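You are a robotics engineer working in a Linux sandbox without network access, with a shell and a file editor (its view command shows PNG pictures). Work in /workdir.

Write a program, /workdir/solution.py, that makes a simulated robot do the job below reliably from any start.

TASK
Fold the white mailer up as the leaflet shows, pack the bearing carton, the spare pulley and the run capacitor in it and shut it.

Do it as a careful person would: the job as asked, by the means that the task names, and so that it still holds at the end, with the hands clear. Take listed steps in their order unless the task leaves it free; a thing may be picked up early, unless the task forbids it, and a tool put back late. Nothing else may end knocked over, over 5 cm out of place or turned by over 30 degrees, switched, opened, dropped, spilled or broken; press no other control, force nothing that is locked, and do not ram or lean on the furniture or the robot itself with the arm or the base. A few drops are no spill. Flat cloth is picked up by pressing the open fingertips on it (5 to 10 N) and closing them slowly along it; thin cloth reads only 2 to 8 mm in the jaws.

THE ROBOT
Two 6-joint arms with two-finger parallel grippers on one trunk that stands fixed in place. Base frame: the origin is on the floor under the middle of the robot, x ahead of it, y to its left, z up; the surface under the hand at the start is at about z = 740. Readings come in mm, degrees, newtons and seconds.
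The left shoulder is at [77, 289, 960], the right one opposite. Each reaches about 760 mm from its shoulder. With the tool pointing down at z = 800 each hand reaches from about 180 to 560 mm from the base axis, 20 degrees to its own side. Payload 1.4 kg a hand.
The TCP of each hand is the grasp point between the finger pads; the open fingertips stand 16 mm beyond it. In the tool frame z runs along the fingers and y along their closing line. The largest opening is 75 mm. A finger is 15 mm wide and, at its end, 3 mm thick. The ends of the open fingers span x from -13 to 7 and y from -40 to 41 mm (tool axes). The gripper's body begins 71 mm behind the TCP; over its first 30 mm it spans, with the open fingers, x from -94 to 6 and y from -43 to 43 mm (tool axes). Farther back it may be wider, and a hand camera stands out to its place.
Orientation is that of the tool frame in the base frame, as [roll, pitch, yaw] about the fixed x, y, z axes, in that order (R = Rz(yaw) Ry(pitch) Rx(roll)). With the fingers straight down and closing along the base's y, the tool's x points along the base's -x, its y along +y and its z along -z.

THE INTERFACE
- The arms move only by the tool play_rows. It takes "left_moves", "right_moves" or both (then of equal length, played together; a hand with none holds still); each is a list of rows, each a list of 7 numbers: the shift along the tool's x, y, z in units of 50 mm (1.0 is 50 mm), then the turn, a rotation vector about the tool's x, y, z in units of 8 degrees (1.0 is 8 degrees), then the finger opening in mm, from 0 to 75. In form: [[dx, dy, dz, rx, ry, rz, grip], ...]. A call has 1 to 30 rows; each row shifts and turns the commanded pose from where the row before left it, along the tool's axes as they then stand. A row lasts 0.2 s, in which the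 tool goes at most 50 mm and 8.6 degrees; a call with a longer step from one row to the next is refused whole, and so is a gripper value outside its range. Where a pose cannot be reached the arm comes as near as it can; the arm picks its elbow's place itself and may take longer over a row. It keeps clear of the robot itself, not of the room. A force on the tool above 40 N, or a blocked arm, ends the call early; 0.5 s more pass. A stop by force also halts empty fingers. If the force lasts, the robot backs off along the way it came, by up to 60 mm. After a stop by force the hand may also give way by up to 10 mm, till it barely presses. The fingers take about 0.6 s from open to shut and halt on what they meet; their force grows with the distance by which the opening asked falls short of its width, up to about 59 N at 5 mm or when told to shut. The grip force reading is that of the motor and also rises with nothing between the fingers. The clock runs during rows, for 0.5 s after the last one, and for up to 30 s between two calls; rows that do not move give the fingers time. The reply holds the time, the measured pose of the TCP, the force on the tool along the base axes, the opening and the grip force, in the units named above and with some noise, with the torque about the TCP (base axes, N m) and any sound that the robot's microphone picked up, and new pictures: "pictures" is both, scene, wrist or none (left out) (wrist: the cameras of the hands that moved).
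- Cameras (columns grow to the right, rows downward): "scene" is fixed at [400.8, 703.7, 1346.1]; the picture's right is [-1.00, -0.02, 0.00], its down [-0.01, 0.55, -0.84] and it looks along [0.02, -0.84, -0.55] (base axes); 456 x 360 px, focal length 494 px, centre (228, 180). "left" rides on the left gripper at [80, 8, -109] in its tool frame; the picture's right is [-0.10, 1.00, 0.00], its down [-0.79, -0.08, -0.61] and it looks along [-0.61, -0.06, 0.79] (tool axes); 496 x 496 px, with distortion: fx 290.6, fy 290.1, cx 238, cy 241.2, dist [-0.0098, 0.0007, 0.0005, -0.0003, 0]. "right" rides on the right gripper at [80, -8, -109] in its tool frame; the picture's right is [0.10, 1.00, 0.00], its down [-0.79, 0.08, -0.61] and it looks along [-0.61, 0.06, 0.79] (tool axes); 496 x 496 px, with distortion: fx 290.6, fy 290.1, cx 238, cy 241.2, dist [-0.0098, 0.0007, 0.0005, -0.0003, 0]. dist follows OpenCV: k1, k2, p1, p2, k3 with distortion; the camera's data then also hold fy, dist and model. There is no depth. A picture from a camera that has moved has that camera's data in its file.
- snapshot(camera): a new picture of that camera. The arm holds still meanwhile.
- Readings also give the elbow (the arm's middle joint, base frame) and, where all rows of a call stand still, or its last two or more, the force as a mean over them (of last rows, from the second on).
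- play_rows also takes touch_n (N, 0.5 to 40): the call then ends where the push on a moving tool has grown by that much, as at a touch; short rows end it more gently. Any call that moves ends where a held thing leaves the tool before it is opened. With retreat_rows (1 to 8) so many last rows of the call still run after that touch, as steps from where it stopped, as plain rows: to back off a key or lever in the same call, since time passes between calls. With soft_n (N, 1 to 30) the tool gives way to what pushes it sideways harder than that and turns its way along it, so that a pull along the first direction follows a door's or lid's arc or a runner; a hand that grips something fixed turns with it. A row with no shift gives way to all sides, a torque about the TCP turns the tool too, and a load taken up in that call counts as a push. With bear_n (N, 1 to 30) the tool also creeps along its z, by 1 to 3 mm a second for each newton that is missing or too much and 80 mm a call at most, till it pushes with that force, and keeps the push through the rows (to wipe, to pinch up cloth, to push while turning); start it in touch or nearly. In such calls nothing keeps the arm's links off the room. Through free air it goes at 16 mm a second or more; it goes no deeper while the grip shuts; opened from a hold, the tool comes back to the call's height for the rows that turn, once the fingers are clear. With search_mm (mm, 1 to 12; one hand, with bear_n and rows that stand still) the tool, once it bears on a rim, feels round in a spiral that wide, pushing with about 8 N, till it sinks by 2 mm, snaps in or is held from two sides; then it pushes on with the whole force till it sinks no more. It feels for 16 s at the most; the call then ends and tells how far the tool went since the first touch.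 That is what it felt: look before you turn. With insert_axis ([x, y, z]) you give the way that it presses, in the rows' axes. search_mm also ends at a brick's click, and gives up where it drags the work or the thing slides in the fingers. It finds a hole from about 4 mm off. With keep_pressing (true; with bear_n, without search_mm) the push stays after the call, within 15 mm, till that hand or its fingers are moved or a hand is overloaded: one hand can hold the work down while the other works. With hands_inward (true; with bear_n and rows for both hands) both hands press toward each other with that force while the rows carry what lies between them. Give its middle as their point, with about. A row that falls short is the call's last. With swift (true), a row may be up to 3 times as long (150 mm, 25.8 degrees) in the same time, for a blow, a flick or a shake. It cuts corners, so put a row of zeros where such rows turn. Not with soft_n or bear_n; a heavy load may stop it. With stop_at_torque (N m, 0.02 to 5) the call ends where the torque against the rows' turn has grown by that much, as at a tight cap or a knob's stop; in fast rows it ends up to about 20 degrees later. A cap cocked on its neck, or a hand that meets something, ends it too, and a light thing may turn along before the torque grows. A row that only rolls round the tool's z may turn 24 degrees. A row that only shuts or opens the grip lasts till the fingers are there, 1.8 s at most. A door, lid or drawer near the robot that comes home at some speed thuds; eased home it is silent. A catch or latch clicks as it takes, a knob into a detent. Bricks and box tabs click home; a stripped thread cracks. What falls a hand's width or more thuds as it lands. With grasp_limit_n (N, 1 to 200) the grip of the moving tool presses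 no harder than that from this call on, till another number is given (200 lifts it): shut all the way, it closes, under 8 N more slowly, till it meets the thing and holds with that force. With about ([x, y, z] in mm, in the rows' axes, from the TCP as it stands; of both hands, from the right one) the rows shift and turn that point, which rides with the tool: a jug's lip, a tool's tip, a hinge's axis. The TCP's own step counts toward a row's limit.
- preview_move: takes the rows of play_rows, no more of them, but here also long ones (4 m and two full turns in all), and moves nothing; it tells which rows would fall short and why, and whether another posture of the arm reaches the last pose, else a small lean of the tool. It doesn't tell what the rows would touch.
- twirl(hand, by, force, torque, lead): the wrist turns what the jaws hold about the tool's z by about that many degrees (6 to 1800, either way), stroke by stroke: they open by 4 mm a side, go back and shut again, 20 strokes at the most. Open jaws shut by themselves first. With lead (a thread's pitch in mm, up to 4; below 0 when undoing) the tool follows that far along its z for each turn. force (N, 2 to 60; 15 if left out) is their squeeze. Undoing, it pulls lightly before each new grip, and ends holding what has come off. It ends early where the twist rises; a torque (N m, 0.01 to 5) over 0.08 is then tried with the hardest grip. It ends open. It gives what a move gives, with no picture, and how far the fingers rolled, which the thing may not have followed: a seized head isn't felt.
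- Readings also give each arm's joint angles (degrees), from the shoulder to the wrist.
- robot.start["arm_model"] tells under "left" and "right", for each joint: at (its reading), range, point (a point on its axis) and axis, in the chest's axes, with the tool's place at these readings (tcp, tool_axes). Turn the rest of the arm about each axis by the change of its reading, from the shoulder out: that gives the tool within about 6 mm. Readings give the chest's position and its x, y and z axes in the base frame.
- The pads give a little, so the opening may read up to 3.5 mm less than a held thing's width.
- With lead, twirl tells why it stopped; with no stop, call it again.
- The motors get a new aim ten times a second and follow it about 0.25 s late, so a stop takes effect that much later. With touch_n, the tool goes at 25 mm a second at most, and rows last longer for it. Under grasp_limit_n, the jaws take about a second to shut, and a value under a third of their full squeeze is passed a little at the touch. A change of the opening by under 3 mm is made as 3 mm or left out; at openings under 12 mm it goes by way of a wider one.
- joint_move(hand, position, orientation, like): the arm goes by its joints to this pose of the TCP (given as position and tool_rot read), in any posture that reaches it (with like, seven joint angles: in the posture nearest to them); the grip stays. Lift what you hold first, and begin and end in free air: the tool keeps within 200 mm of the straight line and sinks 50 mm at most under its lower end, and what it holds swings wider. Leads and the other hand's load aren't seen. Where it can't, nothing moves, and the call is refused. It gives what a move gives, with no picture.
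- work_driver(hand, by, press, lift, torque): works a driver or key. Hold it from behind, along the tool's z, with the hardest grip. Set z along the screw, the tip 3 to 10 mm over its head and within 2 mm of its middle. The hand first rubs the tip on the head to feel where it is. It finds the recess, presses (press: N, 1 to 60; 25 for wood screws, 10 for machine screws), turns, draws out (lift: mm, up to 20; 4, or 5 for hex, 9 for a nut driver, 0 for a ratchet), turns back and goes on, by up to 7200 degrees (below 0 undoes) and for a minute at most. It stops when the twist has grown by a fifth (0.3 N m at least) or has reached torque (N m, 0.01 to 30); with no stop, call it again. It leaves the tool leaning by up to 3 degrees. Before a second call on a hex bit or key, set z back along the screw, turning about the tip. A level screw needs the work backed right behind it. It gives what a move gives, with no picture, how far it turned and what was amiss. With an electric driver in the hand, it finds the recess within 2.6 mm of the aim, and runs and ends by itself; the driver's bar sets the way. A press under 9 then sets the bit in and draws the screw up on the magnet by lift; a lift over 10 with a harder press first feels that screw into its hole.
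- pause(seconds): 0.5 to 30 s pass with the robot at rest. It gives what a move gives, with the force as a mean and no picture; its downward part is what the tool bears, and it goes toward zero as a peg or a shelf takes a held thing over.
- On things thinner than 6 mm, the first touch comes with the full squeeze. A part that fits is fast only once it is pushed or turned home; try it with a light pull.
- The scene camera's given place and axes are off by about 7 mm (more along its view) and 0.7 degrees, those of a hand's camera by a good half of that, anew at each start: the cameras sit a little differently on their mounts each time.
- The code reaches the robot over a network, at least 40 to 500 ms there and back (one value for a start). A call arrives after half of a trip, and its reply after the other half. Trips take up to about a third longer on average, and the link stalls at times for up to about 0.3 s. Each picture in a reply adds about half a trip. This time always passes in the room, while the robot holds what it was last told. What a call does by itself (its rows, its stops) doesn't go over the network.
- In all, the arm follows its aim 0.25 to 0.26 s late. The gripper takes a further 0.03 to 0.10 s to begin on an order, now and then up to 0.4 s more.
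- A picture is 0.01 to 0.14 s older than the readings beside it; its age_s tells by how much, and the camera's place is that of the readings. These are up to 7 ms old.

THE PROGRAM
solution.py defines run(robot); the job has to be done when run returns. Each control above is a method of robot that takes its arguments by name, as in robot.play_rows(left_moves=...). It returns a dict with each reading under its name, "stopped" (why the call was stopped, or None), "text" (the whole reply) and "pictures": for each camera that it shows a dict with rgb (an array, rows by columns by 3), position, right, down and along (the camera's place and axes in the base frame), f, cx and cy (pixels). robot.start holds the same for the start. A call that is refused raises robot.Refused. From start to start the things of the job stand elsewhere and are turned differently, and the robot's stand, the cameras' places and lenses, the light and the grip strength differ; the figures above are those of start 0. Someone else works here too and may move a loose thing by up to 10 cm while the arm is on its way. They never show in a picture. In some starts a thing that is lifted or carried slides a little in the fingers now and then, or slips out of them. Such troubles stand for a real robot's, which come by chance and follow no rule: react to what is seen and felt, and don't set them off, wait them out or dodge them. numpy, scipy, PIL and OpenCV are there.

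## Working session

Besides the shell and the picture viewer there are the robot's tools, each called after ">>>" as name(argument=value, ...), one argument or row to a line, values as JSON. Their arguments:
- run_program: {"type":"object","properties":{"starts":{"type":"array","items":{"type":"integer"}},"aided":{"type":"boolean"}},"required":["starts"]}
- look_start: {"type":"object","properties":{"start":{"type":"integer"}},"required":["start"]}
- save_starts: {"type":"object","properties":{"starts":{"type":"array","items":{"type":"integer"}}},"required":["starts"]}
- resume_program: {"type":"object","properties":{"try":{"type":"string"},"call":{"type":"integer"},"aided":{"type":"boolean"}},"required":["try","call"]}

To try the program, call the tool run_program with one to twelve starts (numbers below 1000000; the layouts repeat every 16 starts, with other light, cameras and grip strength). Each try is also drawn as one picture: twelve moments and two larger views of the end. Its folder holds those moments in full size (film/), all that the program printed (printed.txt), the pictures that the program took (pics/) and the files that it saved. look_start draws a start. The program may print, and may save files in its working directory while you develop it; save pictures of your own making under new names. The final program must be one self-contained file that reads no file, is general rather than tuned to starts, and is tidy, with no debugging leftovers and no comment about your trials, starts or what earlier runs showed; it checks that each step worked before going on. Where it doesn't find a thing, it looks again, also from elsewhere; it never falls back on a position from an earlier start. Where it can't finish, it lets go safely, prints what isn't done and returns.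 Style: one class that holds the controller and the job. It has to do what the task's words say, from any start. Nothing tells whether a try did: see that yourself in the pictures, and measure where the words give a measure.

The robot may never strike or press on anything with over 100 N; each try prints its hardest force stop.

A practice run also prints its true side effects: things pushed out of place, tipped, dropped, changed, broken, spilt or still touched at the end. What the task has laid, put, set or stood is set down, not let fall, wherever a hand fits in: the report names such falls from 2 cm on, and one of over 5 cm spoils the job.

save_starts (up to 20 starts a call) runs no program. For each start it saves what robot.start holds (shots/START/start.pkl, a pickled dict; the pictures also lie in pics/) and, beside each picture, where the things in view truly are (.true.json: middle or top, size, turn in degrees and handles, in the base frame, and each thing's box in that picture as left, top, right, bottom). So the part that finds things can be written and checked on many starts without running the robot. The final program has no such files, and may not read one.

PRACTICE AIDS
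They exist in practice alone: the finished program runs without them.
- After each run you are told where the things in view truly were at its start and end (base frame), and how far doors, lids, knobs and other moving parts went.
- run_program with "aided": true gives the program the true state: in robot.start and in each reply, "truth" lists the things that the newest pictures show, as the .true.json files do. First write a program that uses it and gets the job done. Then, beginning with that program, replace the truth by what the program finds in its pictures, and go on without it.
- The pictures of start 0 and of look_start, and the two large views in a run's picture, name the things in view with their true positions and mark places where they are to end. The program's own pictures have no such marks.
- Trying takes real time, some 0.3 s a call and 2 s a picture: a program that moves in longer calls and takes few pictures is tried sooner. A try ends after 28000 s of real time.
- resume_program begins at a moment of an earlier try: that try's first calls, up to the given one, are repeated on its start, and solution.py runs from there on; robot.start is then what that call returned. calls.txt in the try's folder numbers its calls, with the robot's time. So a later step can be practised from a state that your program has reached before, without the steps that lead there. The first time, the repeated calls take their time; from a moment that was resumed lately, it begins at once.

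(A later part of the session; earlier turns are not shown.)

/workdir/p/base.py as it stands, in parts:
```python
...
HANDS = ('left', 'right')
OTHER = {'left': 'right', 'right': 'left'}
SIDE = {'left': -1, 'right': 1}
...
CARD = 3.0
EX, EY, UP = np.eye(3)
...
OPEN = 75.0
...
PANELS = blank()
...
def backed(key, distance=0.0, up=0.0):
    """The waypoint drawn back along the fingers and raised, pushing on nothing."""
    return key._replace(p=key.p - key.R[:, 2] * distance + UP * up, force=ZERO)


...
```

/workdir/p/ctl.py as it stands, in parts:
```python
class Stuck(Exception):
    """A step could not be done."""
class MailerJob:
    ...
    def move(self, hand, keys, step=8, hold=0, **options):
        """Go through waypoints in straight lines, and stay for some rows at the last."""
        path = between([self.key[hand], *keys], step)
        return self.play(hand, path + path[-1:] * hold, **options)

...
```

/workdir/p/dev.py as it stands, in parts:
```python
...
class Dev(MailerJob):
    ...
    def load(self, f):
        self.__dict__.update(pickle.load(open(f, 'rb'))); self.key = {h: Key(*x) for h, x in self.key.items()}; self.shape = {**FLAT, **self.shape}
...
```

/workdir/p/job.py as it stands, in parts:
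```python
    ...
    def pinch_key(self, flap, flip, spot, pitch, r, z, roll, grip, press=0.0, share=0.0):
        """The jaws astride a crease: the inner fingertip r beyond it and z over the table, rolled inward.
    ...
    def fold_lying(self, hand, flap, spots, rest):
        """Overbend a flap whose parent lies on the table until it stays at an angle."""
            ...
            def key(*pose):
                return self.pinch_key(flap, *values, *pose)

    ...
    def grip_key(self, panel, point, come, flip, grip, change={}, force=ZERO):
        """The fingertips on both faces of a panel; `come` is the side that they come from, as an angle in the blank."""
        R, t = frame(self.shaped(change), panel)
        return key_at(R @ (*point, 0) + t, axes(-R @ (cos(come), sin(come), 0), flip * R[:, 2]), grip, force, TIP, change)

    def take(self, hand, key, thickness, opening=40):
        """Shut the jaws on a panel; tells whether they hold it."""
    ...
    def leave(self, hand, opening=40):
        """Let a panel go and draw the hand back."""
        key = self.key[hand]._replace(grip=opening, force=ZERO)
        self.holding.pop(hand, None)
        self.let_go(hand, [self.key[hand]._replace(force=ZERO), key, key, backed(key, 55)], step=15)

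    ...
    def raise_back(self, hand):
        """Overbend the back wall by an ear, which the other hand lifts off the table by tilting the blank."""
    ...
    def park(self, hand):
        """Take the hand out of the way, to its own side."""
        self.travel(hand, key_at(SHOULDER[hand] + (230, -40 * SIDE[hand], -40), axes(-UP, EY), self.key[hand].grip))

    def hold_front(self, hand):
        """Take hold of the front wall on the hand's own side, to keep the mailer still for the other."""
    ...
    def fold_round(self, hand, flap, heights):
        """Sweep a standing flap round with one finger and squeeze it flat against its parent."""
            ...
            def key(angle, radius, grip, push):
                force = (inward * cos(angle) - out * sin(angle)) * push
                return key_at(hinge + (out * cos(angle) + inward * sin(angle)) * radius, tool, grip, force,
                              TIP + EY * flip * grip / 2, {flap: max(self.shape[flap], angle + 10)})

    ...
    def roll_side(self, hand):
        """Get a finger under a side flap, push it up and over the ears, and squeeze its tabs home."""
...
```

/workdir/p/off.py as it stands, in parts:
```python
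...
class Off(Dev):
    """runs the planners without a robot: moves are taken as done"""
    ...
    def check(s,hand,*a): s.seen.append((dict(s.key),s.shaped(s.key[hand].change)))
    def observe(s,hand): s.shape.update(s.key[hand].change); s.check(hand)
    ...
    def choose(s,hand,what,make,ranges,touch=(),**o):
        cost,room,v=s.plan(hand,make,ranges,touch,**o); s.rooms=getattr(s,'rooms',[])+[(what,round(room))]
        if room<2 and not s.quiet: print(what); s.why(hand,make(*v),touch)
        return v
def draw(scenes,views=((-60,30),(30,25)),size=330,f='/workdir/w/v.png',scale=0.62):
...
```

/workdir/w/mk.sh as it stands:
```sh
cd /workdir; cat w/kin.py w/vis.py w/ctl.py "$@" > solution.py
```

```bash
cd /workdir; cat p/job.py p/dev.py p/off.py p/mk.sh p/x1.py p/x2.py w/o.sh w/show.py
```

```text
    # ------------------------------------------------------------ folding a flap that lies on the table

    def pinch_key(self, flap, flip, spot, pitch, r, z, roll, grip, press=0.0, share=0.0):
        """The jaws astride a crease: the inner fingertip r beyond it and z over the table, rolled inward.

        That finger presses the parent panel down; the outer one bears a share of the force.
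        """
        panel = PANELS[flap]
        R, t = frame(self.shape, 'floor')
        out = R @ panel.out
        crease = R @ (panel.hinge + spot * np.abs(cross(panel.out, UP))) + t - UP * CARD / 2
        tool = turn(cross(out, UP) * roll) @ axes(-UP, flip * out) @ turn(EY * pitch)
        tip = np.array([-3 - 7 * np.clip(pitch / 5, -1, 1), -flip * (grip / 2 + 3 * np.clip(roll / 10, 0, 1)), 16])
        key = key_at(crease + out * r + UP * z, tool, grip, -UP * press, tip)
        return key._replace(at=tip * (1, 1 - 2 * share, 1))

    def prise(self, hand, key, length, angle):
        """Pinch a low flap's edge against the anchored finger and roll the hand, which bends it up."""
        edge, height = length * cos(angle) + 1.5 * sin(angle), length * sin(angle)
        anchor, start, top = OPEN - edge - 4.5, np.interp(angle, (5, 15), (-2.3, 2)), 20 if angle < 3 else 48
        self.travel(hand, key(-anchor, height + 25, start, OPEN))
        self.move(hand, [key(-anchor, 4, start, OPEN), key(-anchor, 3, start, OPEN, 20, 0.125 * (angle < 7))], hold=1)
        gap = self.squeeze(hand, 14)
        if gap > edge - 8:
            anchor, rise = max(gap - edge, 0), height - gap * sin(start)
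            gaps = np.arange(5, gap + 0.1, 0.5)

            def rolled(a):
                reach = np.hypot(gaps * cos(a) - rise * sin(a) - anchor, gaps * sin(a) + rise * cos(a))
                return key(-anchor, 3, a, gaps[np.abs(reach - length).argmin()], 20)

            self.move(hand, [rolled(a) for a in (*np.linspace(start, top, 7)[1:], top, *np.linspace(top, min(top, 25), 4))])
            start = 20
        self.let_go(hand, [key(-anchor, 3, start, OPEN, 20), key(-anchor, 6, start / 2, OPEN), key(-anchor, 70, 5, OPEN)])

    def close_over(self, hand, key, length, angle, goal):
        """With one finger anchored, draw a raised flap up and over with the other."""
        anchor, top = min(OPEN - length * cos(angle) - 1.5 * sin(angle) - 4, length + 3), 48
        goal = min(goal, 90 + top + np.degrees(np.arcsin(min(1, (anchor * cos(top) - 3) / length))) if anchor > 25 else 128)
        self.travel(hand, key(-anchor, length * sin(angle) + 22, 2, OPEN))
        self.move(hand, [key(-anchor, 4, 2, OPEN), key(-anchor, 3, 2, OPEN, 20)], hold=1)
        keys = []
        for a in np.linspace(angle, goal, 14)[1:]:
            roll = np.clip(a - max(angle, 45), 2, top)
            b = a - roll
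            beyond = length * cos(b) + 1.5 * sin(b) if b < 90 else (1.5 + anchor * sin(roll) * cos(b)) / sin(b)
            keys.append(key(-anchor, 3, roll, min(OPEN, anchor * cos(roll) + beyond + 1.5 * sin(roll)), 20))
        self.move(hand, keys, hold=2, grasp_limit_n=20)
        self.move(hand, [key(-anchor, 3, top - 10, max(45, keys[-1].grip), 20), key(-anchor, 3, 10, OPEN, 20),
                         key(-anchor, 6, 2, OPEN), key(-anchor, length + 25, 2, OPEN)])

    def fold_lying(self, hand, flap, spots, rest):
        """Overbend a flap whose parent lies on the table until it stays at an angle."""
        panel = PANELS[flap]
        length = ((panel.outline - panel.hinge[:2]) @ panel.out[:2]).max()

        def make(flip, spot, pitch):
            return [self.pinch_key(flap, flip, spot, pitch, *pose)
                    for pose in ((-10, 3, -2, OPEN, 20), (-15, 3, 48, 55, 20), (-55, 3, 2, OPEN, 20), (-55, 3, 48, 12, 20))]

        for _ in range(12):
            angle = self.shape[flap]
            if angle > rest - 5:
                return
            values = self.choose(hand, f'fold the {flap}', make, [spots, (-25, 0, 25)], ('table', *PANELS))

            def key(*pose):
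                return self.pinch_key(flap, *values, *pose)

            if angle < 27:
                self.prise(hand, key, length, max(angle, 0))
            else:
                self.close_over(hand, key, length, angle, (rest + 8.3) / 0.59 + 3)
            self.observe(hand)
        raise Stuck(f'the {flap} does not stay up')

    # ------------------------------------------------------------ holding the card by its faces

    def grip_key(self, panel, point, come, flip, grip, change={}, force=ZERO):
        """The fingertips on both faces of a panel; `come` is the side that they come from, as an angle in the blank."""
        R, t = frame(self.shaped(change), panel)
        return key_at(R @ (*point, 0) + t, axes(-R @ (cos(come), sin(come), 0), flip * R[:, 2]), grip, force, TIP, change)

    def take(self, hand, key, thickness, opening=40):
        """Shut the jaws on a panel; tells whether they hold it."""
        key = key._replace(grip=opening, force=ZERO)
        self.travel(hand, backed(key, 55))
        self.move(hand, [key], hold=1)
        if abs(self.squeeze(hand, 200) - thickness) < 4:
            return True
        self.leave(hand, opening)
        return False

    def leave(self, hand, opening=40):
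        """Let a panel go and draw the hand back."""
        key = self.key[hand]._replace(grip=opening, force=ZERO)
        self.holding.pop(hand, None)
        self.let_go(hand, [self.key[hand]._replace(force=ZERO), key, key, backed(key, 55)], step=15)

    def raise_front(self, hand):
        """Take the prised-up front wall and overbend it."""
        rest = self.shape['front']

        def make(flip, spot, slant, depth, ahead):
            keys = [self.grip_key('front', (spot, depth - 121.6), slant - 90, flip, 3, {'front': a}, -UP * push)
                    for a, push in np.linspace((rest + ahead, 1), (153, 3), 8)]
            aside = keys[0].R[:, 1] * flip * max(0, 63 * sin(ahead) - 27)
            astride = keys[0]._replace(p=keys[0].p - aside, grip=OPEN, force=ZERO, change={})
            return [backed(astride, 50), astride, *keys]

        first, astride, *keys = make(*self.choose(hand, 'raise the front wall', make,
                                                  [(-60, 0, 60), (-50, 0, 50), (20, 30, 32), (0, 5, 42)], ('front',)))
        self.travel(hand, first)
        self.move(hand, [astride], hold=1)
        self.move(hand, keys[:1], grasp_limit_n=200)
        self.squeeze(hand, 200)
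        self.check(hand)
        self.move(hand, keys[1:], hold=2)
        self.check(hand)
        self.move(hand, [key for key in keys[::-1] if key.change['front'] > 78])
        self.leave(hand)
        self.observe(hand)

    def raise_back(self, hand):
        """Overbend the back wall by an ear, which the other hand lifts off the table by tilting the blank."""
        s, ear, helper = SIDE[hand], f'{hand} back ear', OTHER[hand]
        rest, bent = self.shape['back'], self.shape[ear]
        tilt = 9.0 * s * (rest < 35)

        def make(flip, slant, ahead, middle, end):
            keys = [self.grip_key(ear, (s * 120, 92), 90 - s * slant, flip, 3,
                                  {'back': a, 'tilt': np.interp(a, (rest, rest + 60), (tilt, 0)),
                                   ear: np.interp(a, (rest, 90, 153), (bent + ahead, middle, end))}, -UP * push)
                    for a, push in np.linspace((rest, 0), (153, 3), 10)]
            astride = keys[0]._replace(p=keys[0].p - keys[0].R[:, 1] * flip * 22 * sin(ahead), grip=45, change={'tilt': tilt})
            return [backed(astride, 50), astride, *keys]

        first, astride, *keys = make(*self.choose(hand, 'raise the back wall', make,
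                                                  [(30, 55, 85), (0, 10, 45), (-20, 0, 40), (-30, -5, 5)], (ear,)))
        if tilt:
            self.hold_front(helper)
            self.steady(helper, tilt, 2)
        self.travel(hand, first)
        self.move(hand, [astride], hold=1)
        self.check(hand)
        self.move(hand, keys[:1], grasp_limit_n=200)
        self.squeeze(hand, 200)
        self.check(hand)
        if tilt:
            self.leave(helper)
            self.park(helper)
        self.move(hand, keys[1:6], hold=2)
        self.check(hand)
        self.move(hand, keys[6:], hold=2)
        self.check(hand)
        self.move(hand, [key for key in keys[::-1] if key.change['back'] > 78])
        self.shape.update(self.key[hand].change)
        self.leave(hand)
        self.observe(hand)

    def park(self, hand):
        """Take the hand out of the way, to its own side."""
        self.travel(hand, key_at(SHOULDER[hand] + (230, -40 * SIDE[hand], -40), axes(-UP, EY), self.key[hand].grip))

    def hold_front(self, hand):
        """Take hold of the front wall on the hand's own side, to keep the mailer still for the other."""
        s = SIDE[hand]

        def make(flip, spot, slant, front):
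            keys = [self.grip_key('front', (s * spot, -97), s * slant - 90, flip, 3, {'front': front, 'tilt': -s * tilt}, -UP * 8)
                    for tilt in (0, 8)]
            return [backed(keys[0], 55)._replace(grip=40), *keys]

        values = self.choose(hand, 'hold the front wall', make, [(35, 60, 72), (10, 35, 55), (80, 90, 90)], ('front', f'{hand} front ear'))
        flip, spot, slant, front = values
        if not self.take(hand, make(*values)[1], CARD):
            raise Stuck('the front wall was not caught')
        self.shape['front'] = front
        self.holding[hand] = ('front', (s * spot, -97), s * slant - 90, flip)
        self.steady(hand)

    def steady(self, hand, tilt=0.0, press=8.0):
        """With the hand that holds the mailer, press it down, level or tilted."""
        self.move(hand, [self.grip_key(*self.holding[hand], self.key[hand].grip, {'tilt': tilt}, -UP * press)], hold=1)
        self.shape['tilt'] = tilt

    def shift_box(self, hand, place):
        """Slide the mailer to another place by its front wall."""
        start = np.array([self.shape[name] for name in ('x', 'y', 'yaw')])
        places = [dict(zip(('x', 'y', 'yaw'), p), front=self.shape['front'] + 2) for p in np.linspace(start, place, 5)]

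        def make(flip, spot, slant):
            keys = [self.grip_key('front', (spot, -97), slant - 90, flip, 3, change) for change in places]
            return [backed(keys[0], 55)._replace(grip=40), *keys]

        keys = make(*self.choose(hand, 'slide the mailer', make, [(-60, 0, 60), (-45, 0, 45)], ('front',)))
        if not self.take(hand, keys[1], CARD):
            raise Stuck('the front wall was not caught')
        self.move(hand, keys[2:], step=10, hold=2)
        self.shape.update(places[-1])
        self.leave(hand)
        self.observe(hand)

    # ------------------------------------------------------------ ears, wings and side walls

    def fold_round(self, hand, flap, heights):
        """Sweep a standing flap round with one finger and squeeze it flat against its parent."""
        panel = PANELS[flap]
        R, t = frame(self.shape, panel.parent)
        out, inward = R @ panel.out, R[:, 2]
        up = R[:, 1] * np.sign(heights[1])

        def make(flip, height, lean, nod):
            hinge = R @ (panel.hinge + EY * height) + t
            tool = axes(inward * sin(nod) - (up * cos(lean) + out * sin(lean)) * cos(nod), flip * inward)

            def key(angle, radius, grip, push):
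                force = (inward * cos(angle) - out * sin(angle)) * push
                return key_at(hinge + (out * cos(angle) + inward * sin(angle)) * radius, tool, grip, force,
                              TIP + EY * flip * grip / 2, {flap: max(self.shape[flap], angle + 10)})

            start = min(self.shape[flap], 70) - 42
            keys = [key(a, 40, OPEN, np.clip(a / 80, 0, 1.3)) for a in np.linspace(start, 118, 7)]
            shut, wide = key(168, 30, 9, 0), key(125, 42, OPEN, 0)
            return [backed(keys[0], 50), *keys, shut, wide, backed(wide, 60)._replace(change={flap: 95})]

        values = self.choose(hand, f'fold the {flap}', make, [heights, (-10, 20, 70), (-25, 0, 25)], (flap, panel.parent))
        first, *keys, wide, last = make(*values)
        self.travel(hand, first)
        self.move(hand, keys, hold=2, grasp_limit_n=20)
        self.check(hand)
        self.move(hand, [wide, last])
        self.observe(hand)

    def roll_side(self, hand):
        """Get a finger under a side flap, push it up and over the ears, and squeeze its tabs home."""
        s, holder = SIDE[hand], OTHER[hand]
        outer, top, inner = (f'{hand} {part}' for part in ('outer', 'top', 'inner'))
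        floor, centre = frame(self.shape, 'floor')
        ears = {f'{hand} front ear': 90, f'{hand} back ear': 90}

        def make(flip, spot, low_lean, low_pitch, pitch):
            def key(point, lean, nod, grip, change, force=ZERO):
                tool = axes(floor @ (-s * sin(lean) * cos(nod), sin(nod), -cos(lean) * cos(nod)),
                            floor @ (flip * s * cos(lean), 0, -flip * sin(lean)))
                return key_at(point, tool, grip, force, TIP - EY * flip * (grip / 2 + 1.5), change)

            def bent(wall, bend):
                return {outer: wall, top: bend / 2, inner: bend / 2, **ears}

            keys = [key(floor @ (s * x, spot, z) + centre, low_lean, low_pitch, 0, {'tilt': s * 8})
                    for x, z in ((255, 25), (238, 8), (204, 8))]
            for wall, bend, r, part, grip, push in ((25, 10, 45, 0.1, 0, 0.5), (50, 25, 42, 0.3, 0, 1), (75, 45, 40, 0.6, 0, 2),
                                                    (90, 70, 38, 0.9, 30, 2.5), (90, 100, 40, 1, OPEN, 3), (90, 135, 48, 1, 62, 3)):
                R, t = frame(self.shaped(bent(wall, bend)), inner)
                keys.append(key(R @ (s * (163 + r), spot, -3) + t, low_lean * (1 - part), low_pitch + (pitch - low_pitch) * part,
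                                grip, bent(wall, bend), R[:, 2] * push))
            shut, wide = (key(floor @ (s * (88.5 - grip / 2), spot, 28) + centre, 0, pitch, grip, bent(90, 180)) for grip in (12, 40))
            return [*keys, shut, backed(wide, 60)]

        values = self.choose(hand, f'roll the {hand} wall', make, [(-20, 0, 20), (40, 52, 65), (-10, 20, 50), (0, 28, 50)],
                             (outer, top, inner, 'table', *ears))
        keys = make(*values)
        self.travel(hand, keys[0])
        self.steady(holder, s * 8, 3)
        self.check(hand)
        self.move(hand, keys[1:3])
        self.steady(holder)
        self.check(hand)
        for k in keys[3:-1]:
            self.move(hand, [k], grasp_limit_n=200)
            self.check(hand)
        self.squeeze(hand, 200)
        self.check(hand)
        self.leave(hand)
        self.observe(hand)


import pickle, json, traceback
np.set_printoptions(precision=1, suppress=True, linewidth=200)
def things(t):
    if isinstance(t, dict): t = t.get('things', t)
    return {x['name'].replace('white mailer ', ''): x for x in t or []}
TNAME = {'front': 'front wall', 'back': 'back wall', 'lid': 'lid', 'tuck': 'tuck flap'}
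for _s in HANDS:
    TNAME.update({f'{_s} front ear': f'{_s} front ear', f'{_s} back ear': f'{_s} back ear', f'{_s} outer': f'{_s} outer wall', f'{_s} top': f'{_s} wall top', f'{_s} inner': f'{_s} inner wall', f'{_s} wing': f'{_s} lid wing'})
ITEMS = ('bearing carton', 'spare pulley', 'run capacitor')
def short(n): return ''.join(w[0] for w in n.split()) if ' ' in n else n
class Dev(MailerJob):
    SKIP = ('robot', 'reply', 'out', 'log', 'truth')
    def __init__(self, robot):
        self.n = 0; self.out = open('out.txt', 'w', buffering=1); self.log = []; self.ref = None
        super().__init__(robot)
    def say(self, *a): print(*a, file=self.out)
    def keep(self): pickle.dump({k: (v if k != 'key' else {h: tuple(x) for h, x in v.items()}) for k, v in self.__dict__.items() if k not in self.SKIP}, open(f'st{self.n}.pkl', 'wb'))
    def load(self, f):
        self.__dict__.update(pickle.load(open(f, 'rb'))); self.key = {h: Key(*x) for h, x in self.key.items()}; self.shape = {**FLAT, **self.shape}
    def call(self, control, **a):
        self.keep()
        try: super().call(control, **a)
        except Stuck as e: self.say('REFUSED', self.n, e); raise
        finally: self.n += 1
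        txt = [l for l in self.reply['text'].split('\n') if not l.startswith(('left_', 'right_', 'time', 'chest', 'left joints', 'right joints', 'stops so far'))]
        if txt and control != 'snapshot': self.say('TXT', self.n, txt)
    def plan(self, hand, *a, **k):
        r = super().plan(hand, *a, **k); self.say('  plan', hand[0], np.array(r[:2]), np.array(r[2])); return r
    def snap(self, cam):
        self.keep(); r = self.robot.snapshot(camera=cam); self.n += 1
        self.log.append(dict(cam=cam, pic=r['pictures'][cam], read={k: v for k, v in self.reply.items() if k not in ('pictures', 'truth')}, truth=r.get('truth'), n=self.n, error=dict(self.error), ref=self.ref, shape=dict(self.shape)))
        return things(r.get('truth'))
    def local(self, p):
        R, t = frame(self.shaped({'tilt': 0}), 'floor'); return (p - t) @ R + (0, 0, 1.5)
    def check(self, hand, cams=None):
        T = {}
        for cam in cams or (hand, OTHER[hand]): T.update(self.snap(cam))
        k = self.here(hand); g = self.gap(hand); R = frame(self.shaped({'tilt': 0}), 'floor')[0]; m = T.get('white mailer', {})
        self.say('#', self.n, hand[0], 'tips', *[self.local(k.p + k.R @ (TIP + EY * s * g / 2)).round().astype(int) for s in (1, -1)], 'err', ((k.p - self.key[hand].p) @ R).round().astype(int), f"g{g:.0f}/{self.reply[hand + '_grasp_force']:.0f}", m.get('centre'), m.get('yaw'), m.get('tilt'),
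                 ' '.join(f"{short(n)}={T[t]['now']:.0f}" for n, t in TNAME.items() if t in T and abs(T[t]['now']) > 0.9))
        return T
    def observe(self, hand):
        T = self.check(hand, (hand, OTHER[hand], 'scene'))
        for n, t in TNAME.items():
            if t in T: self.shape[n] = T[t]['now']
        R = turn(UP * self.ref[2]); cal = lambda p: R @ np.array(p, float) + (*self.ref[:2], 0)
        A, B = [], []
        for n, t in TNAME.items():
            if t in T:
                Rs, ts = frame({**self.shape, 'x': 0, 'y': 0, 'yaw': 0, 'tilt': 0}, n); P = PANELS[n]
                mid = np.r_[P.hinge[:2] + np.abs(cross(P.out, UP))[:2] * (P.outline.min(0) + P.outline.max(0)) / 2, 0]
                if 'wing' not in n and 'ear' not in n: A.append((Rs @ mid + ts)[:2]); B.append(cal(T[t]['pivot'])[:2])
        if len(A) > 2:
            A, B = np.array(A) @ (1, 1j), np.array(B) @ (1, 1j); r = np.sum((B - B.mean()) * np.conj(A - A.mean())); r /= abs(r); c = B.mean() - r * A.mean()
            self.shape.update(x=c.real, y=c.imag, yaw=np.degrees(np.angle(r)))
        for n in ITEMS:
            if n in T: self.blocks[n] = (cal(T[n]['centre']), turn(UP * (T[n]['yaw'] + self.ref[2])), np.array(T[n]['size']) / 2)
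        self.keep()
    def finish(self):
        self.keep(); self.say('n', self.n); pickle.dump(self.log, open('log.pkl', 'wb'))
    def old(self, f, box0, true0, leaflet):
        st = pickle.load(open(f, 'rb')); self.error = st['X']; self.n = st['n']; self.mount = st['mount']
        d = box0[2] - true0[2]; self.ref = np.r_[np.array(box0[:2]) - turn(UP * d)[:2, :2] @ true0[:2], d]
        self.blocks['leaflet'] = (leaflet[:3] - 25 * turn(UP * leaflet[3])[:, 1], turn(UP * leaflet[3]) @ turn(-EX * 15), np.array([210, 15, 150]))
        for h in HANDS:
            self.key[h] = self.here(h, self.gap(h)); self.anchor(h)
def run(robot):
    c = Dev(robot)
    try: exp(c)
    except Exception: c.say(traceback.format_exc()[-700:])
    c.finish()
import sys,os,time
exec(''.join(open('/workdir/p/'+f).read() for f in('base.py','sight.py','ctl.py','job.py','dev.py') if os.path.exists('/workdir/p/'+f)))
class Off(Dev):
    """runs the planners without a robot: moves are taken as done"""
    def __init__(s,f,quiet=False):
        s.load(f); s.quiet=quiet; s.seen=[]; s.reply={}
    def say(s,*a):
        if not s.quiet: print(*a)
    def keep(s): pass
    def play(s,hand,path,**o): s.key[hand]=path[-1]; return True
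    def squeeze(s,hand,f): s.key[hand]=s.key[hand]._replace(grip=3); return 3
    def check(s,hand,*a): s.seen.append((dict(s.key),s.shaped(s.key[hand].change)))
    def observe(s,hand): s.shape.update(s.key[hand].change); s.check(hand)
    def why(s,hand,keys,touch):
        for k in keys:
            b=arm_balls(hand,k.p,k.R,k.grip); P,r=b[:,:3],b[:,3]; card=panel_gaps(s.shaped(k.change),P)-r; t=P[:,2]-r-TABLE
            for n in touch:
                if n=='table' or n in INDEX: (t if n=='table' else card[INDEX[n]])[:FINGERS]=99
            i,j=np.unravel_index(card.argmin(),card.shape); q,room=s.aim(hand,k)
            print(q.round(),f'room {room:.0f} clear {s.clearance(hand,k,touch):.0f} card {card.min():.0f} {list(PANELS)[i]} ball {j-FINGERS} table {t.min():.0f}',{n[:4]:round((block_gaps(P,*B)-r).min()) for n,B in s.blocks.items()})
    def choose(s,hand,what,make,ranges,touch=(),**o):
        cost,room,v=s.plan(hand,make,ranges,touch,**o); s.rooms=getattr(s,'rooms',[])+[(what,round(room))]
        if room<2 and not s.quiet: print(what); s.why(hand,make(*v),touch)
        return v
def draw(scenes,views=((-60,30),(30,25)),size=330,f='/workdir/w/v.png',scale=0.62):
    ims=[]
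    for keys,shape in scenes:
      for az,el in views:
        im=np.full((size,size,3),235,'u1'); az=az+shape['yaw']; d=np.array([cos(el)*cos(az),cos(el)*sin(az),sin(el)]); r=unit(cross(UP,d)); u=cross(d,r); c=np.array([shape['x'],shape['y'],830])
        pr=lambda P:np.c_[(P-c)@r*scale+size/2,-(P-c)@u*scale+size/2]; L=[]
        for n,P in PANELS.items():
            R,t=frame(shape,n); W=np.c_[P.outline,np.zeros(len(P.outline))]@R.T+t; L.append(((W.mean(0)-c)@d-(500 if W[:,2].max()<750 else 0),'p',W,int(170+70*abs(R[:,2]@unit([.3,.5,.8])))))
        for h,k in keys.items():
            for i,b in enumerate(arm_balls(h,k.p,k.R,k.grip)): L.append(((b[:3]-c)@d,'b',b,(200,60,60) if i==FINGERS+11 else (70,70,160) if h=='left' else (60,130,60)))
        for _,t,W,col in sorted(L,key=lambda x:x[0]):
            if t=='p': Q=pr(W).round().astype('i4'); cv2.fillPoly(im,[Q],(col,col,col-25)); cv2.polylines(im,[Q],True,(90,60,20),1)
            else: q=tuple(pr(W[None,:3])[0].round().astype(int).tolist()); cv2.circle(im,q,max(1,int(W[3]*scale)),col,-1); cv2.circle(im,q,max(1,int(W[3]*scale)),(20,20,20),1)
        ims.append(im)
    k=4
    while len(ims)%k: ims.append(ims[0]*0)
    cv2.imwrite(f,np.vstack([np.hstack(ims[i:i+k]) for i in range(0,len(ims),k)])[...,::-1])
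cd /workdir; cat p/base.py p/ctl.py p/job.py p/dev.py "$@" > solution.py; python3 -m py_compile solution.py
def exp(c):
    st=pickle.load(open('/workdir/runs/004_start0/st35.pkl','rb'))
    c.old('/workdir/runs/004_start0/st35.pkl',st['box'],[374,-138,-129.],[583,-465,883,-135]); c.observe('right'); c.say(c.shape['x'],c.shape['y'],c.shape['yaw'],st['box'])
    c.fold_lying('right','front',(-60,-40,-20),82)
    c.fold_lying('right','left back ear',(78,85,92),85)
    c.raise_back('right','left',False)
def exp(c):
    c.load('/workdir/runs/024_start0/st97.pkl')
    c.raise_back('right')
    c.hold_front('left')
    c.fold_round('right','right front ear',(-100,-92,-85))
    c.fold_round('right','right back ear',(85,92,100))
    c.roll_side('right')
cat $(ls -d /workdir/runs/* | tail -1)/out.txt | sed 's/  */ /g; s/\[ /[/g' | cut -c1-${1:-220}
import sys,pickle,glob,numpy as np,cv2
from PIL import Image
run=sorted(glob.glob('/workdir/runs/*'))[-1] if sys.argv[1]=='-' else glob.glob(f'/workdir/runs/{sys.argv[1]}*')[0]
L=pickle.load(open(run+'/log.pkl','rb')); sel=[int(a) for a in sys.argv[2:]]
ims=[]
for l in L:
    if sel and l['n'] not in sel: continue
    im=l['pic']['rgb']; im=im[::-1,::-1] if l['cam']!='scene' else im
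    im=cv2.resize(np.ascontiguousarray(im[100:] if l['cam']!='scene' else im),(496,396)); cv2.putText(im,f"{l['n']}{l['cam'][0]}",(5,20),0,0.7,(255,255,0),2); ims.append(im)
k=min(len(ims),3 if len(ims)!=4 else 2)
while len(ims)%k: ims.append(ims[0]*0)
Image.fromarray(np.vstack([np.hstack(ims[i:i+k]) for i in range(0,len(ims),k)])).save('/workdir/w/v.png')
```

View /workdir/start0/pics/000_scene.png

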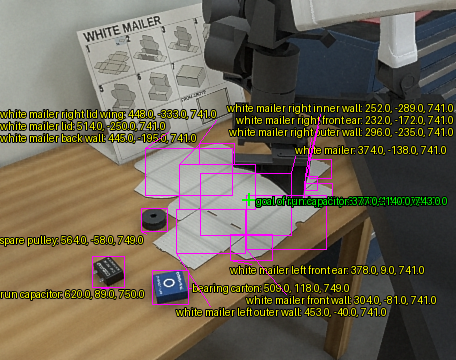

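```bash
cd /workdir; cat > w/t.py <<'E'
exec(open('/workdir/p/off.py').read())
c=Off('runs/024_start0/st97.pkl')
print({k:round(v) for k,v in c.shape.items() if abs(v)>0.5}); print({k:(v[0].round()) for k,v in c.blocks.items()})
try: c.raise_back('right')
except Exception as e: print('EXC',e)
E
time python3 w/t.py
```

```text
{'x': 406, 'y': -140, 'yaw': -105, 'front': 72, 'tuck': 1, 'left front ear': -1, 'right front ear': -1}
{'leaflet': array([ 565., -447.,  883.]), 'bearing carton': array([523., 118., 749.]), 'spare pulley': array([581., -39., 749.]), 'run capacitor': array([634.,  90., 750.])}
  plan r [18725.6   -26.2] [ 1.  67.3 45.  -5.5 -6. ]
raise the back wall
[-14.  85. -77. 114.  34. -13.] room -26 clear -15 card 50 right outer ball -20 table 65 {'leaf': -15, 'bear': 384, 'spar': 250, 'run ': 384}
[-11.  81. -60. 100.  35. -10.] room -12 clear -3 card 20 right wing ball -1 table 28 {'leaf': -3, 'bear': 349, 'spar': 218, 'run ': 353}
[ -9.  80. -60. 100.  36.  -8.] room -12 clear 7 card 21 right wing ball -5 table 49 {'leaf': 7, 'bear': 353, 'spar': 221, 'run ': 357}
[-12.  61. -23.  72.  44. -21.] room 16 clear 15 card 15 right wing ball -1 table 48 {'leaf': 35, 'bear': 356, 'spar': 229, 'run ': 365}
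[-15.  53.  -6.  56.  52. -36.] room 31 clear 9 card 9 right wing ball -1 table 39 {'leaf': 47, 'bear': 359, 'spar': 236, 'run ': 371}
[-18.  52.   3.  50.  61. -56.] room 27 clear 6 card 6 right wing ball -1 table 26 {'leaf': 54, 'bear': 362, 'spar': 242, 'run ': 377}
[-19.  52.   6.  52.  65. -81.] room 23 clear -5 card 6 right wing ball -1 table -5 {'leaf': 59, 'bear': 363, 'spar': 245, 'run ': 380}
[ -19.   52.    7.   57.   66. -106.] room 12 clear -14 card 7 right wing ball -21 table -14 {'leaf': 62, 'bear': 363, 'spar': 247, 'run ': 382}
[ -20.   45.   21.   41.   65. -114.] room 4 clear -9 card 6 right wing ball -21 table -9 {'leaf': 60, 'bear': 362, 'spar': 250, 'run ': 385}
[ -20.   39.   37.   16.   66. -117.] room 1 clear -5 card 6 right wing ball -21 table -5 {'leaf': 63, 'bear': 362, 'spar': 254, 'run ': 389}
[ -21.   40.   51.  -13.   68. -118.] room -0 clear -1 card 6 right wing ball -21 table -1 {'leaf': 67, 'bear': 361, 'spar': 257, 'run ': 392}
[ -22.   51.   59.  -48.   70. -119.] room -1 clear 1 card 5 right inner ball 8 table 1 {'leaf': 71, 'bear': 361, 'spar': 259, 'run ': 395}
  plan l [7.3 6.8] [-1.  70.3 52.  90. ]
real	0m1.930s
user	0m2.029s
sys	0m0.035s
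```

```bash
cd /workdir
python3 - <<'E'
s=open('p/job.py').read()
a=s.index('    def raise_back'); b=s.index('    def park')
s=s[:a]+'''    def raise_back(self, hand, goal, keep):
        """Turn the back wall up by its folded ear, and keep holding it if asked."""
        s, ear = SIDE[hand], f'{hand} back ear'
        rest, bent = self.shape['back'], self.shape[ear]

        def grip(flip, slant):
            return ear, (s * (120 - slant / 12), 82 + slant / 6), 90 - s * (90 - slant), flip

        def make(flip, slant, end):
            keys = [self.grip_key(*grip(flip, slant), 3, {'back': a, ear: e}, -UP * push)
                    for a, e, push in np.linspace((rest, bent, 3), (goal, end, 4), 6)]
            return [backed(keys[0], 55)._replace(grip=40), *keys]

        flip, slant, end = self.choose(hand, 'raise the back wall', make, [(-20, 0.8 * rest + 10, 80), (65, 85, 90)], (ear,))
        keys = make(flip, slant, end)
        if not self.take(hand, keys[1], CARD):
            raise Stuck('the back ear was not caught')
        self.check(hand)
        self.move(hand, keys[2:], hold=2)
        self.check(hand)
        if keep:
            self.shape.update(keys[-1].change)
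            self.holding[hand] = grip(flip, slant)
            return
        self.move(hand, [key for key in keys[:0:-1] if key.change['back'] > 0.59 * goal - 12])
        self.shape.update(self.key[hand].change)
        self.leave(hand)
        self.observe(hand)

'''+s[b:]
open('p/job.py','w').write(s)
E
cat > w/t.py <<'E'
exec(open('/workdir/p/off.py').read())
c=Off('runs/024_start0/st97.pkl')
def lying(c,hand,flap,spots):
    def make(flip, spot, pitch):
        return [c.pinch_key(flap, flip, spot, pitch, *pose) for pose in ((-10, 3, -2, OPEN, 20), (-15, 3, 48, 55, 20), (-55, 3, 2, OPEN, 20), (-55, 3, 48, 12, 20))]
    c.choose(hand,flap,make,[spots,(-25,0,25)],('table',*PANELS))
for h in HANDS:
  for f in HANDS: print(h,f); lying(c,h,f+' back ear',(78,85,92))
c.shape.update({'left back ear':85,'right back ear':85})
c.raise_back('right',70,False); c.shape['back']=33
c.raise_back('right',90,True)
c.fold_round('left','left front ear',(-100,-92,-85))
c.roll_side('left')
print(c.rooms)
draw([c.seen[i] for i in (1,4,5,8)])
E
time python3 w/t.py
```

```text
left left
  plan l [107873.6    -48.3] [-1.  92.  23.8]
left back ear
[-42.  66.  -4.  34.   8. 159.] room -41 clear 14 card 46 left outer ball 0 table 49 {'leaf': 223, 'bear': 69, 'spar': 14, 'run ': 112}
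[-55. 100. -71.  87.  38. 153.] room -35 clear -49 card 30 floor ball 2 table 33 {'leaf': 168, 'bear': 140, 'spar': 38, 'run ': 158}
[-47.  73. -17.  43.  11. 155.] room -37 clear -1 card 48 front ball 2 table 52 {'leaf': 200, 'bear': 115, 'spar': 15, 'run ': 151}
[-59. 101. -72.  89.  36. 146.] room -42 clear -52 card 14 floor ball 2 table 17 {'leaf': 138, 'bear': 202, 'spar': 84, 'run ': 219}
left right
  plan l [100427.9    -59.2] [ 1.  78.3 18.2]
right back ear
[-62.  97. -71.  72.   5. 136.] room -43 clear -44 card 45 right front ear ball 0 table 59 {'leaf': 116, 'bear': 305, 'spar': 196, 'run ': 329}
[-51.  78. -15.  15. -21. 123.] room -5 clear -47 card 37 floor ball 0 table 40 {'leaf': 148, 'bear': 218, 'spar': 130, 'run ': 244}
[-58.  97. -70.  70.   2. 138.] room -21 clear -63 card 45 front ball 0 table 62 {'leaf': 139, 'bear': 258, 'spar': 151, 'run ': 283}
[-46.  74.  -4.   9. -23. 128.] room -10 clear -11 card 21 floor ball 0 table 24 {'leaf': 175, 'bear': 164, 'spar': 85, 'run ': 189}
right left
  plan r [3.5 7.8] [  1.   83.9 -16.2]
right right
  plan r [6.9 6.9] [ -1.   86.8 -23. ]
  plan r [58.4  4.6] [ 1.   9.9 85.2]
  plan r [ 0.1 10.7] [ 1.  40.8 85.1]
  plan l [ 1.6 15.6] [  1.  -92.3  17.  -11. ]
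  plan l [ 2.9 15.3] [ 1.  -8.  49.5 32.1 29.7]
[('left back ear', -48), ('right back ear', -59), ('left back ear', 8), ('right back ear', 7), ('raise the back wall', 5), ('raise the back wall', 11), ('fold the left front ear', 16), ('roll the left wall', 15)]
real	0m4.439s
user	0m4.500s
sys	0m0.064s
```

```bash
cd /workdir; cat > p/x2.py <<'E'
def exp(c):
    c.load('/workdir/runs/024_start0/st97.pkl')
    c.fold_lying('right','left back ear',(78,85,92),85)
    c.fold_lying('right','right back ear',(78,85,92),85)
    c.raise_back('right',70,False)
    c.raise_back('right',90,True)
    c.fold_round('left','left front ear',(-100,-92,-85))
    c.roll_side('left')
E
sh p/mk.sh p/x2.py
```

```text
(no output)
```

>>> resume_program(
  try="024_start0",
  call=97,
  aided=true,
)

```text
start 0: the program ran to its end; ended at 457 s after 160 calls; force stops 0; side effects: sk box right back ear is still touched; picture: runs/026_start0/film.png
truly, at the start (base frame, mm): white mailer middle [374.0, -138.0, 741.0], turned -129.0 degrees; bearing carton middle [509.0, 118.0, 749.0], turned 107.0 degrees; white mailer inside top [377.0, -140.0, 743.0], turned -129.0 degrees; spare pulley middle [564.0, -58.0, 749.0], turned -30.0 degrees; run capacitor middle [620.0, 89.0, 750.0], turned -49.0 degrees; white mailer right outer wall middle [296.0, -235.0, 741.0], turned to -0.0 degrees (shut 90.0, open 0.0); white mailer back wall middle [445.0, -195.0, 741.0], turned to -0.0 degrees (shut 90.0, open 0.0); white mailer left front ear middle [378.0, 9.0, 741.0], turned to -0.0 degrees (shut 90.0, open 0.0); white mailer right back ear middle [371.0, -284.0, 741.0], turned to 0.0 degrees (shut 90.0, open 0.0); white mailer right wall top middle [274.0, -262.0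, 741.0], turned to 0.0 degrees (shut 90.0, open 0.0); white mailer front wall middle [304.0, -81.0, 741.0], turned to 0.0 degrees (shut 90.0, open 0.0); white mailer right front ear middle [232.0, -172.0, 741.0], turned to -0.0 degrees (shut 90.0, open 0.0); white mailer right inner wall middle [252.0, -289.0, 741.0], turned to 0.0 degrees (shut 90.0, open 0.0); white mailer left outer wall middle [453.0, -40.0, 741.0], turned to -0.0 degrees (shut 90.0, open 0.0); white mailer lid middle [514.0, -250.0, 741.0], turned to -0.0 degrees (shut 90.0, open 0.0); white mailer right lid wing middle [448.0, -333.0, 741.0], turned to 0.0 degrees (shut 90.0, open 0.0)
truly, at the end (base frame, mm): white mailer middle [417.0, -136.0, 748.0], turned -122.0 degrees; bearing carton middle [509.0, 118.0, 749.0], turned 107.0 degrees; white mailer inside top [420.0, -138.0, 750.0], turned -122.0 degrees; spare pulley middle [566.0, -38.0, 749.0], turned -32.0 degrees; run capacitor middle [620.0, 89.0, 750.0], turned -49.0 degrees; white mailer right back ear middle [392.0, -238.0, 773.0], turned to 72.0 degrees (shut 90.0, open 0.0); white mailer right outer wall middle [350.0, -241.0, 742.0], turned to 2.2 degrees (shut 90.0, open 0.0); white mailer left front ear middle [420.0, -3.0, 784.0], turned to 5.5 degrees (shut 90.0, open 0.0); white mailer right wall top middle [331.0, -271.0, 741.0], turned to 1.2 degrees (shut 90.0, open 0.0); white mailer left back ear middle [493.0, -77.0, 784.0], turned to 84.8 degrees (shut 90.0, open 0.0); white mailer left outer wall middle [483.0, -30.0, 758.0], turned to 3.7 degrees (shut 90.0, open 0.0); white mailer right lid wing middle [407.0, -263.0, 863.0], turned to 1.1 degrees (shut 90.0, open 0.0); white mailer right front ear middle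 [294.0, -198.0, 769.0], turned to -0.5 degrees (shut 90.0, open 0.0); white mailer right inner wall middle [313.0, -300.0, 742.0], turned to 0.2 degrees (shut 90.0, open 0.0); white mailer left wall top middle [501.0, -2.0, 765.0], turned to 40.4 degrees (shut 90.0, open 0.0); white mailer front wall middle [356.0, -100.0, 777.0], turned to 68.7 degrees (shut 90.0, open 0.0)
truly, parts that move: white mailer right outer wall turns from 90 (shut) to 0 (open) degrees: -0 at the start, -0 to 2.3 on the way, 2.2 at the end; white mailer back wall turns from 90 (shut) to 0 (open) degrees: -0 at the start, -0.1 to 90.6 on the way, 89.7 at the end; white mailer left front ear turns from 90 (shut) to 0 (open) degrees: -0 at the start, -1.1 to 5.5 on the way, 5.5 at the end; white mailer right back ear turns from 90 (shut) to 0 (open) degrees: 0 at the start, 0 to 158.1 on the way, 72 at the end; white mailer right wall top turns from 90 (shut) to 0 (open) degrees: 0 at the start, 0 to 4.3 on the way, 1.2 at the end; white mailer front wall turns from 90 (shut) to 0 (open) degrees: 0 at the start, 0 to 87.1 on the way, 68.7 at the end; white mailer right front ear turns from 90 (shut) to 0 (open) degrees: -0 at the start, -1.1 to -0 on the way, -0.5 at the end; white mailer right inner wall turns from 90 (shut) to 0 (open) degrees: 0 at the start, 0 to 0.3 on the way, 0.2 at the end
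```

```bash
cd /workdir; sh w/o.sh 200
```

```text
 plan r [3.5 7.1] [1. 83.8 -15.8]
# 106 r tips [-149 92 78] [-75 92 71] err [2 1 -1] g75/0 [390.0, -139.0, 742.0] -106.0 0 tuck=1 lbe=8
 plan r [4.5 9. ] [1. 83.1 -16.9]
# 115 r tips [-147 89 74] [-73 89 68] err [2 -1 -5] g75/0 [386.0, -143.0, 742.0] -107.0 0 tuck=1 lbe=20
 plan r [6. 14.6] [1. 83.2 -20.5]
# 124 r tips [-147 89 74] [-72 90 68] err [2 0 -5] g75/0 [383.0, -145.0, 742.0] -108.0 0 tuck=1 lbe=30
 plan r [7.1 14.4] [1. 82.9 -21.9]
TXT 127 ['stopped in row 21 (right hand): the arm was blocked (hand on something outside); the commanded pose is now the measured one']
# 132 r tips [-142 89 80] [-67 89 78] err [1 -1 -4] g75/0 [383.0, -146.0, 741.0] -108.0 0 tuck=1 lbe=63 rbe=1 rw=1
 plan r [7.3 14.3] [1. 82.9 -22. ]
# 139 r tips [-120 88 81] [-45 88 78] err [1 -2 -4] g75/0 [384.0, -144.0, 742.0] -108.0 0 tuck=1 lbe=79 rbe=1 rw=1
 plan r [7.4 14.4] [1. 82.9 -22.4]
# 146 r tips [-106 88 79] [-32 88 77] err [2 -1 -5] g75/0 [385.0, -143.0, 742.0] -108.0 0 tuck=1 lbe=85 rbe=1 rw=1
 plan r [5.9 7. ] [-1. 84.7 -22.1]
# 155 r tips [74 90 69] [149 90 76] err [0 -1 -3] g75/0 [386.0, -141.0, 742.0] -108.0 0 tuck=1 lbe=84 rbe=10 rw=1
 plan r [6. 6.8] [-1. 84.6 -22.2]
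# 164 r tips [73 90 69] [148 90 76] err [0 -1 -3] g75/0 [386.0, -137.0, 742.0] -108.0 0 tuck=1 lbe=84 rbe=23 rw=1
 plan r [6.6 7. ] [-1. 85.1 -23.4]
# 173 r tips [72 91 70] [146 91 77] err [1 -1 -3] g75/0 [387.0, -135.0, 742.0] -108.0 0 tuck=1 lbe=84 rbe=36 rw=1
 plan r [6.7 6.8] [-1. 84.6 -23.5]
# 180 r tips [66 91 78] [141 91 81] err [1 0 -4] g75/0 [387.0, -135.0, 742.0] -108.0 0 tuck=1 lbe=84 rbe=74 rw=1
 plan r [6.8 6.8] [-1. 84.7 -23.8]
# 187 r tips [38 91 77] [113 91 80] err [2 0 -5] g75/0 [387.0, -136.0, 742.0] -109.0 0 tuck=1 lfe=-1 lbe=84 rbe=84 rw=1
 plan r [40.4 5.5] [1. 11.9 84.4]
# 193 r tips [93 84 31] [95 84 31] err [1 0 1] g2/60 [386.0, -137.0, 742.0] -108.0 0 tuck=1 lbe=84 rbe=84 rw=1
# 196 r tips [96 38 33] [98 38 33] err [4 -2 -2] g2/59 [386.0, -137.0, 741.0] -108.0 0 front=71 back=70 tuck=1 lbe=84 rfe=-1 rbe=84 rw=1
# 201 r tips [78 31 88] [118 34 84] err [0 2 -1] g40/0 [385.0, -137.0, 741.0] -108.0 0 back=29 tuck=1 lbe=84 rbe=84 rw=1
 plan r [0.1 8.2] [1. 39.8 84.8]
# 207 r tips [93 73 41] [95 73 40] err [2 1 1] g2/59 [384.0, -138.0, 742.0] -107.0 0 back=29 tuck=1 lbe=84 rbe=84 rw=1
# 210 r tips [95 30 30] [97 31 30] err [4 -2 -1] g2/59 [385.0, -138.0, 742.0] -107.0 0 front=71 back=90 tuck=1 lbe=84 rfe=-1 rbe=84 rw=1
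 plan l [1.5 15.6] [1. -92.8 14.9 -10.4]
# 215 l tips [-64 -54 38] [-65 -84 34] err [-4 -1 1] g29/0 [399.0, -137.0, 741.0] -115.0 0 front=80 back=90 lfe=1 lbe=84 rfe=-1 rbe=77 rw=1
# 219 l tips [-82 -46 99] [-85 -120 89] err [-1 -1 -2] g75/0 [406.0, -136.0, 741.0] -119.0 0 front=74 back=90 lfe=1 rfe=-1 rbe=74 rw=1
 plan l [26.4 6.2] [1. 20. 40. 21.9 33.9]
# 224 l tips [-257 22 29] [-256 22 29] err [0 2 3] g0/0 [417.0, -140.0, 757.0] -123.0 7 front=74 back=91 rbe=69 ro=2 rt=4 rw=1
# 228 l tips [-215 20 6] [-215 20 6] err [-10 -1 -2] g0/0 [417.0, -139.0, 749.0] -123.0 4 back=90 lfe=2 lo=2 lt=5 li=5 rbe=72 ro=2 rt=2 rw=1
# 231 l tips [-206 19 49] [-206 19 49] err [-10 -1 -5] g0/0 [417.0, -139.0, 749.0] -122.0 4 back=90 lfe=2 lo=2 lt=23 li=14 rbe=72 ro=2 rt=2 rw=1
# 234 l tips [-157 19 90] [-157 19 90] err [-5 -1 -5] g0/0 [417.0, -139.0, 749.0] -122.0 4 lfe=3 lbe=84 lo=3 lt=80 li=10 rbe=72 ro=2 rt=2 rw=1
# 237 l tips [-83 13 97] [-83 13 97] err [9 -6 -8] g0/0 [417.0, -139.0, 749.0] -122.0 4 back=90 lfe=3 lbe=84 lo=3 rbe=72 ro=2 rt=2 rw=1
# 240 l tips [-85 10 75] [-55 10 77] err [1 -10 -8] g30/0 [417.0, -139.0, 749.0] -122.0 4 front=72 lfe=4 lbe=84 lo=3 rbe=72 ro=2 rt=2 rw=1
# 243 l tips [-133 6 49] [-58 6 48] err [-8 -13 -16] g75/0 [417.0, -139.0, 749.0] -122.0 4 lfe=4 lbe=84 lo=3 lt=41 rbe=73 ro=2 rt=2 rw=1
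# 246 l tips [-134 8 26] [-72 9 23] err [-19 -11 -11] g62/0 [417.0, -139.0, 749.0] -122.0 4 lfe=4 lbe=84 lo=3 lt=41 rbe=73 ro=2 rt=2 rw=1
# 249 l tips [-98 17 27] [-86 17 27] err [-2 -2 -3] g12/0 [417.0, -139.0, 749.0] -122.0 4 lfe=4 lbe=85 lo=3 lt=40 rbe=73 ro=2 rt=2 rw=1
# 253 l tips [-96 18 27] [-94 18 27] err [-4 -2 -2] g2/59 [417.0, -136.0, 748.0] -122.0 3 lfe=5 lbe=90 lo=4 lt=40 rbe=72 ro=2 rt=1 rw=1
# 257 l tips [-111 -9 74] [-71 -9 74] err [-1 2 -1] g40/0 [417.0, -136.0, 748.0] -122.0 3 front=69 lfe=6 lbe=85 lo=4 lt=40 rbe=72 ro=2 rt=1 rw=1
n 257
```

```bash
cd /workdir; python3 w/show.py - 210 214 215 217 219 227
```

```text
(no output)
```

View /workdir/w/v.png

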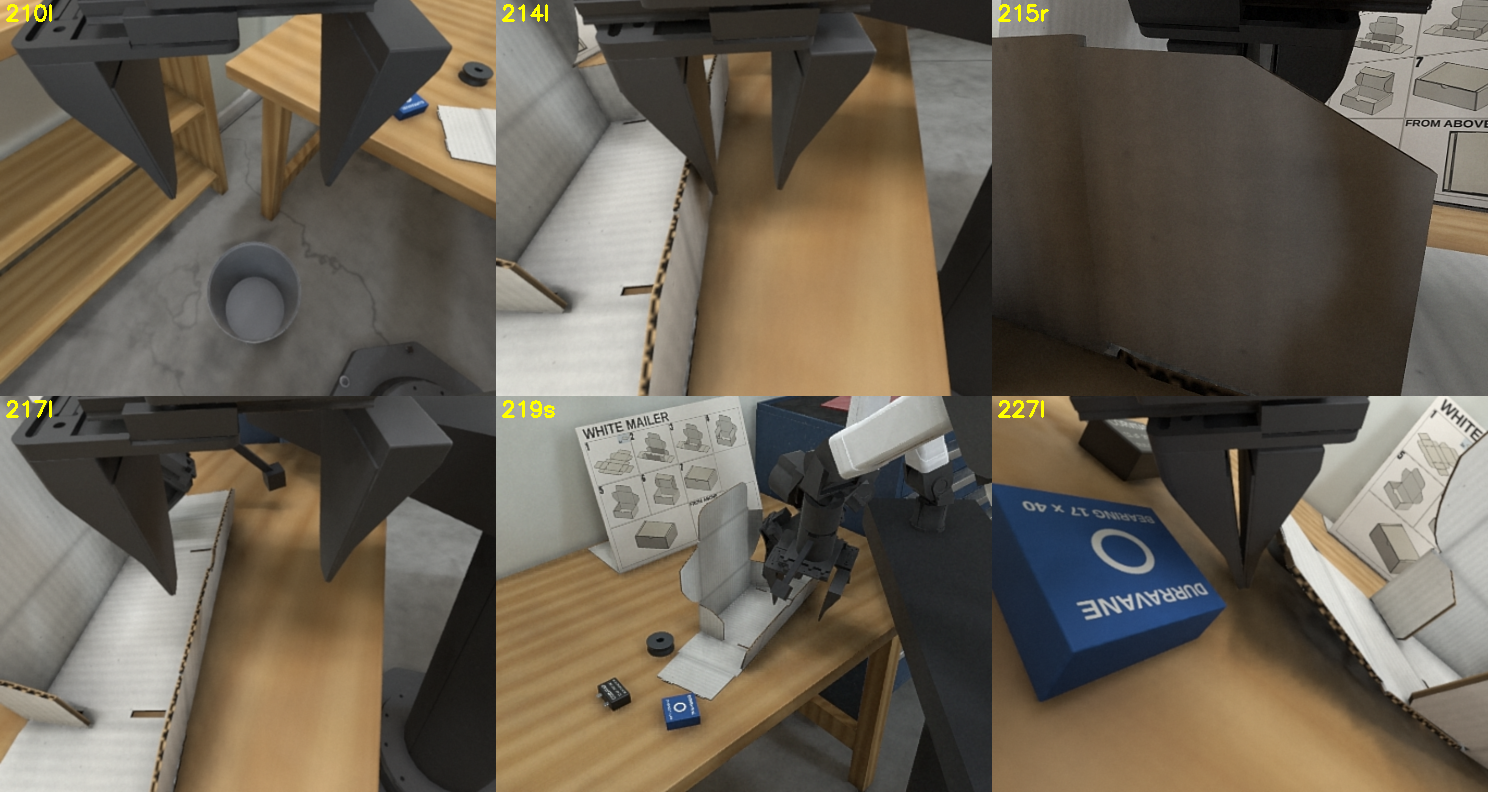

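```bash
cd /workdir
cat > p/x2.py <<'E'
def exp(c):
    c.load('/workdir/runs/026_start0/st187.pkl')
    for h in ('right','left'):
        c.park(h)
        c.hold_front(OTHER[h])
        c.fold_round(h,h+' front ear',(-100,-92,-85))
        c.leave(OTHER[h])
    c.park('left')
    c.observe('right')
E
sh p/mk.sh p/x2.py; cat > w/t.py <<'E'
exec(open('/workdir/p/off.py').read())
src=open('/workdir/p/'+sys.argv[1]).read(); exec(src)
import re as _re
c=Off(_re.search(r"load\('(.*?)'",src)[1]); exp(c); print(c.rooms)
if len(sys.argv)>2: draw([c.seen[int(i)] for i in sys.argv[2:]])
E
cp w/t.py w/dry.py; python3 w/dry.py x2.py
```

```text
  plan l [ 0.  11.3] [-1. 60. 35. 90.]
  plan r [ 2.3 15.4] [ -1.  -91.2   7.2 -10.7]
  plan r [0.  7.1] [ 1. 60. 35. 90.]
  plan l [0.  8.6] [ -1. -92.  20.   0.]
[('hold the front wall', 11), ('fold the right front ear', 15), ('hold the front wall', 7), ('fold the left front ear', 9)]
```

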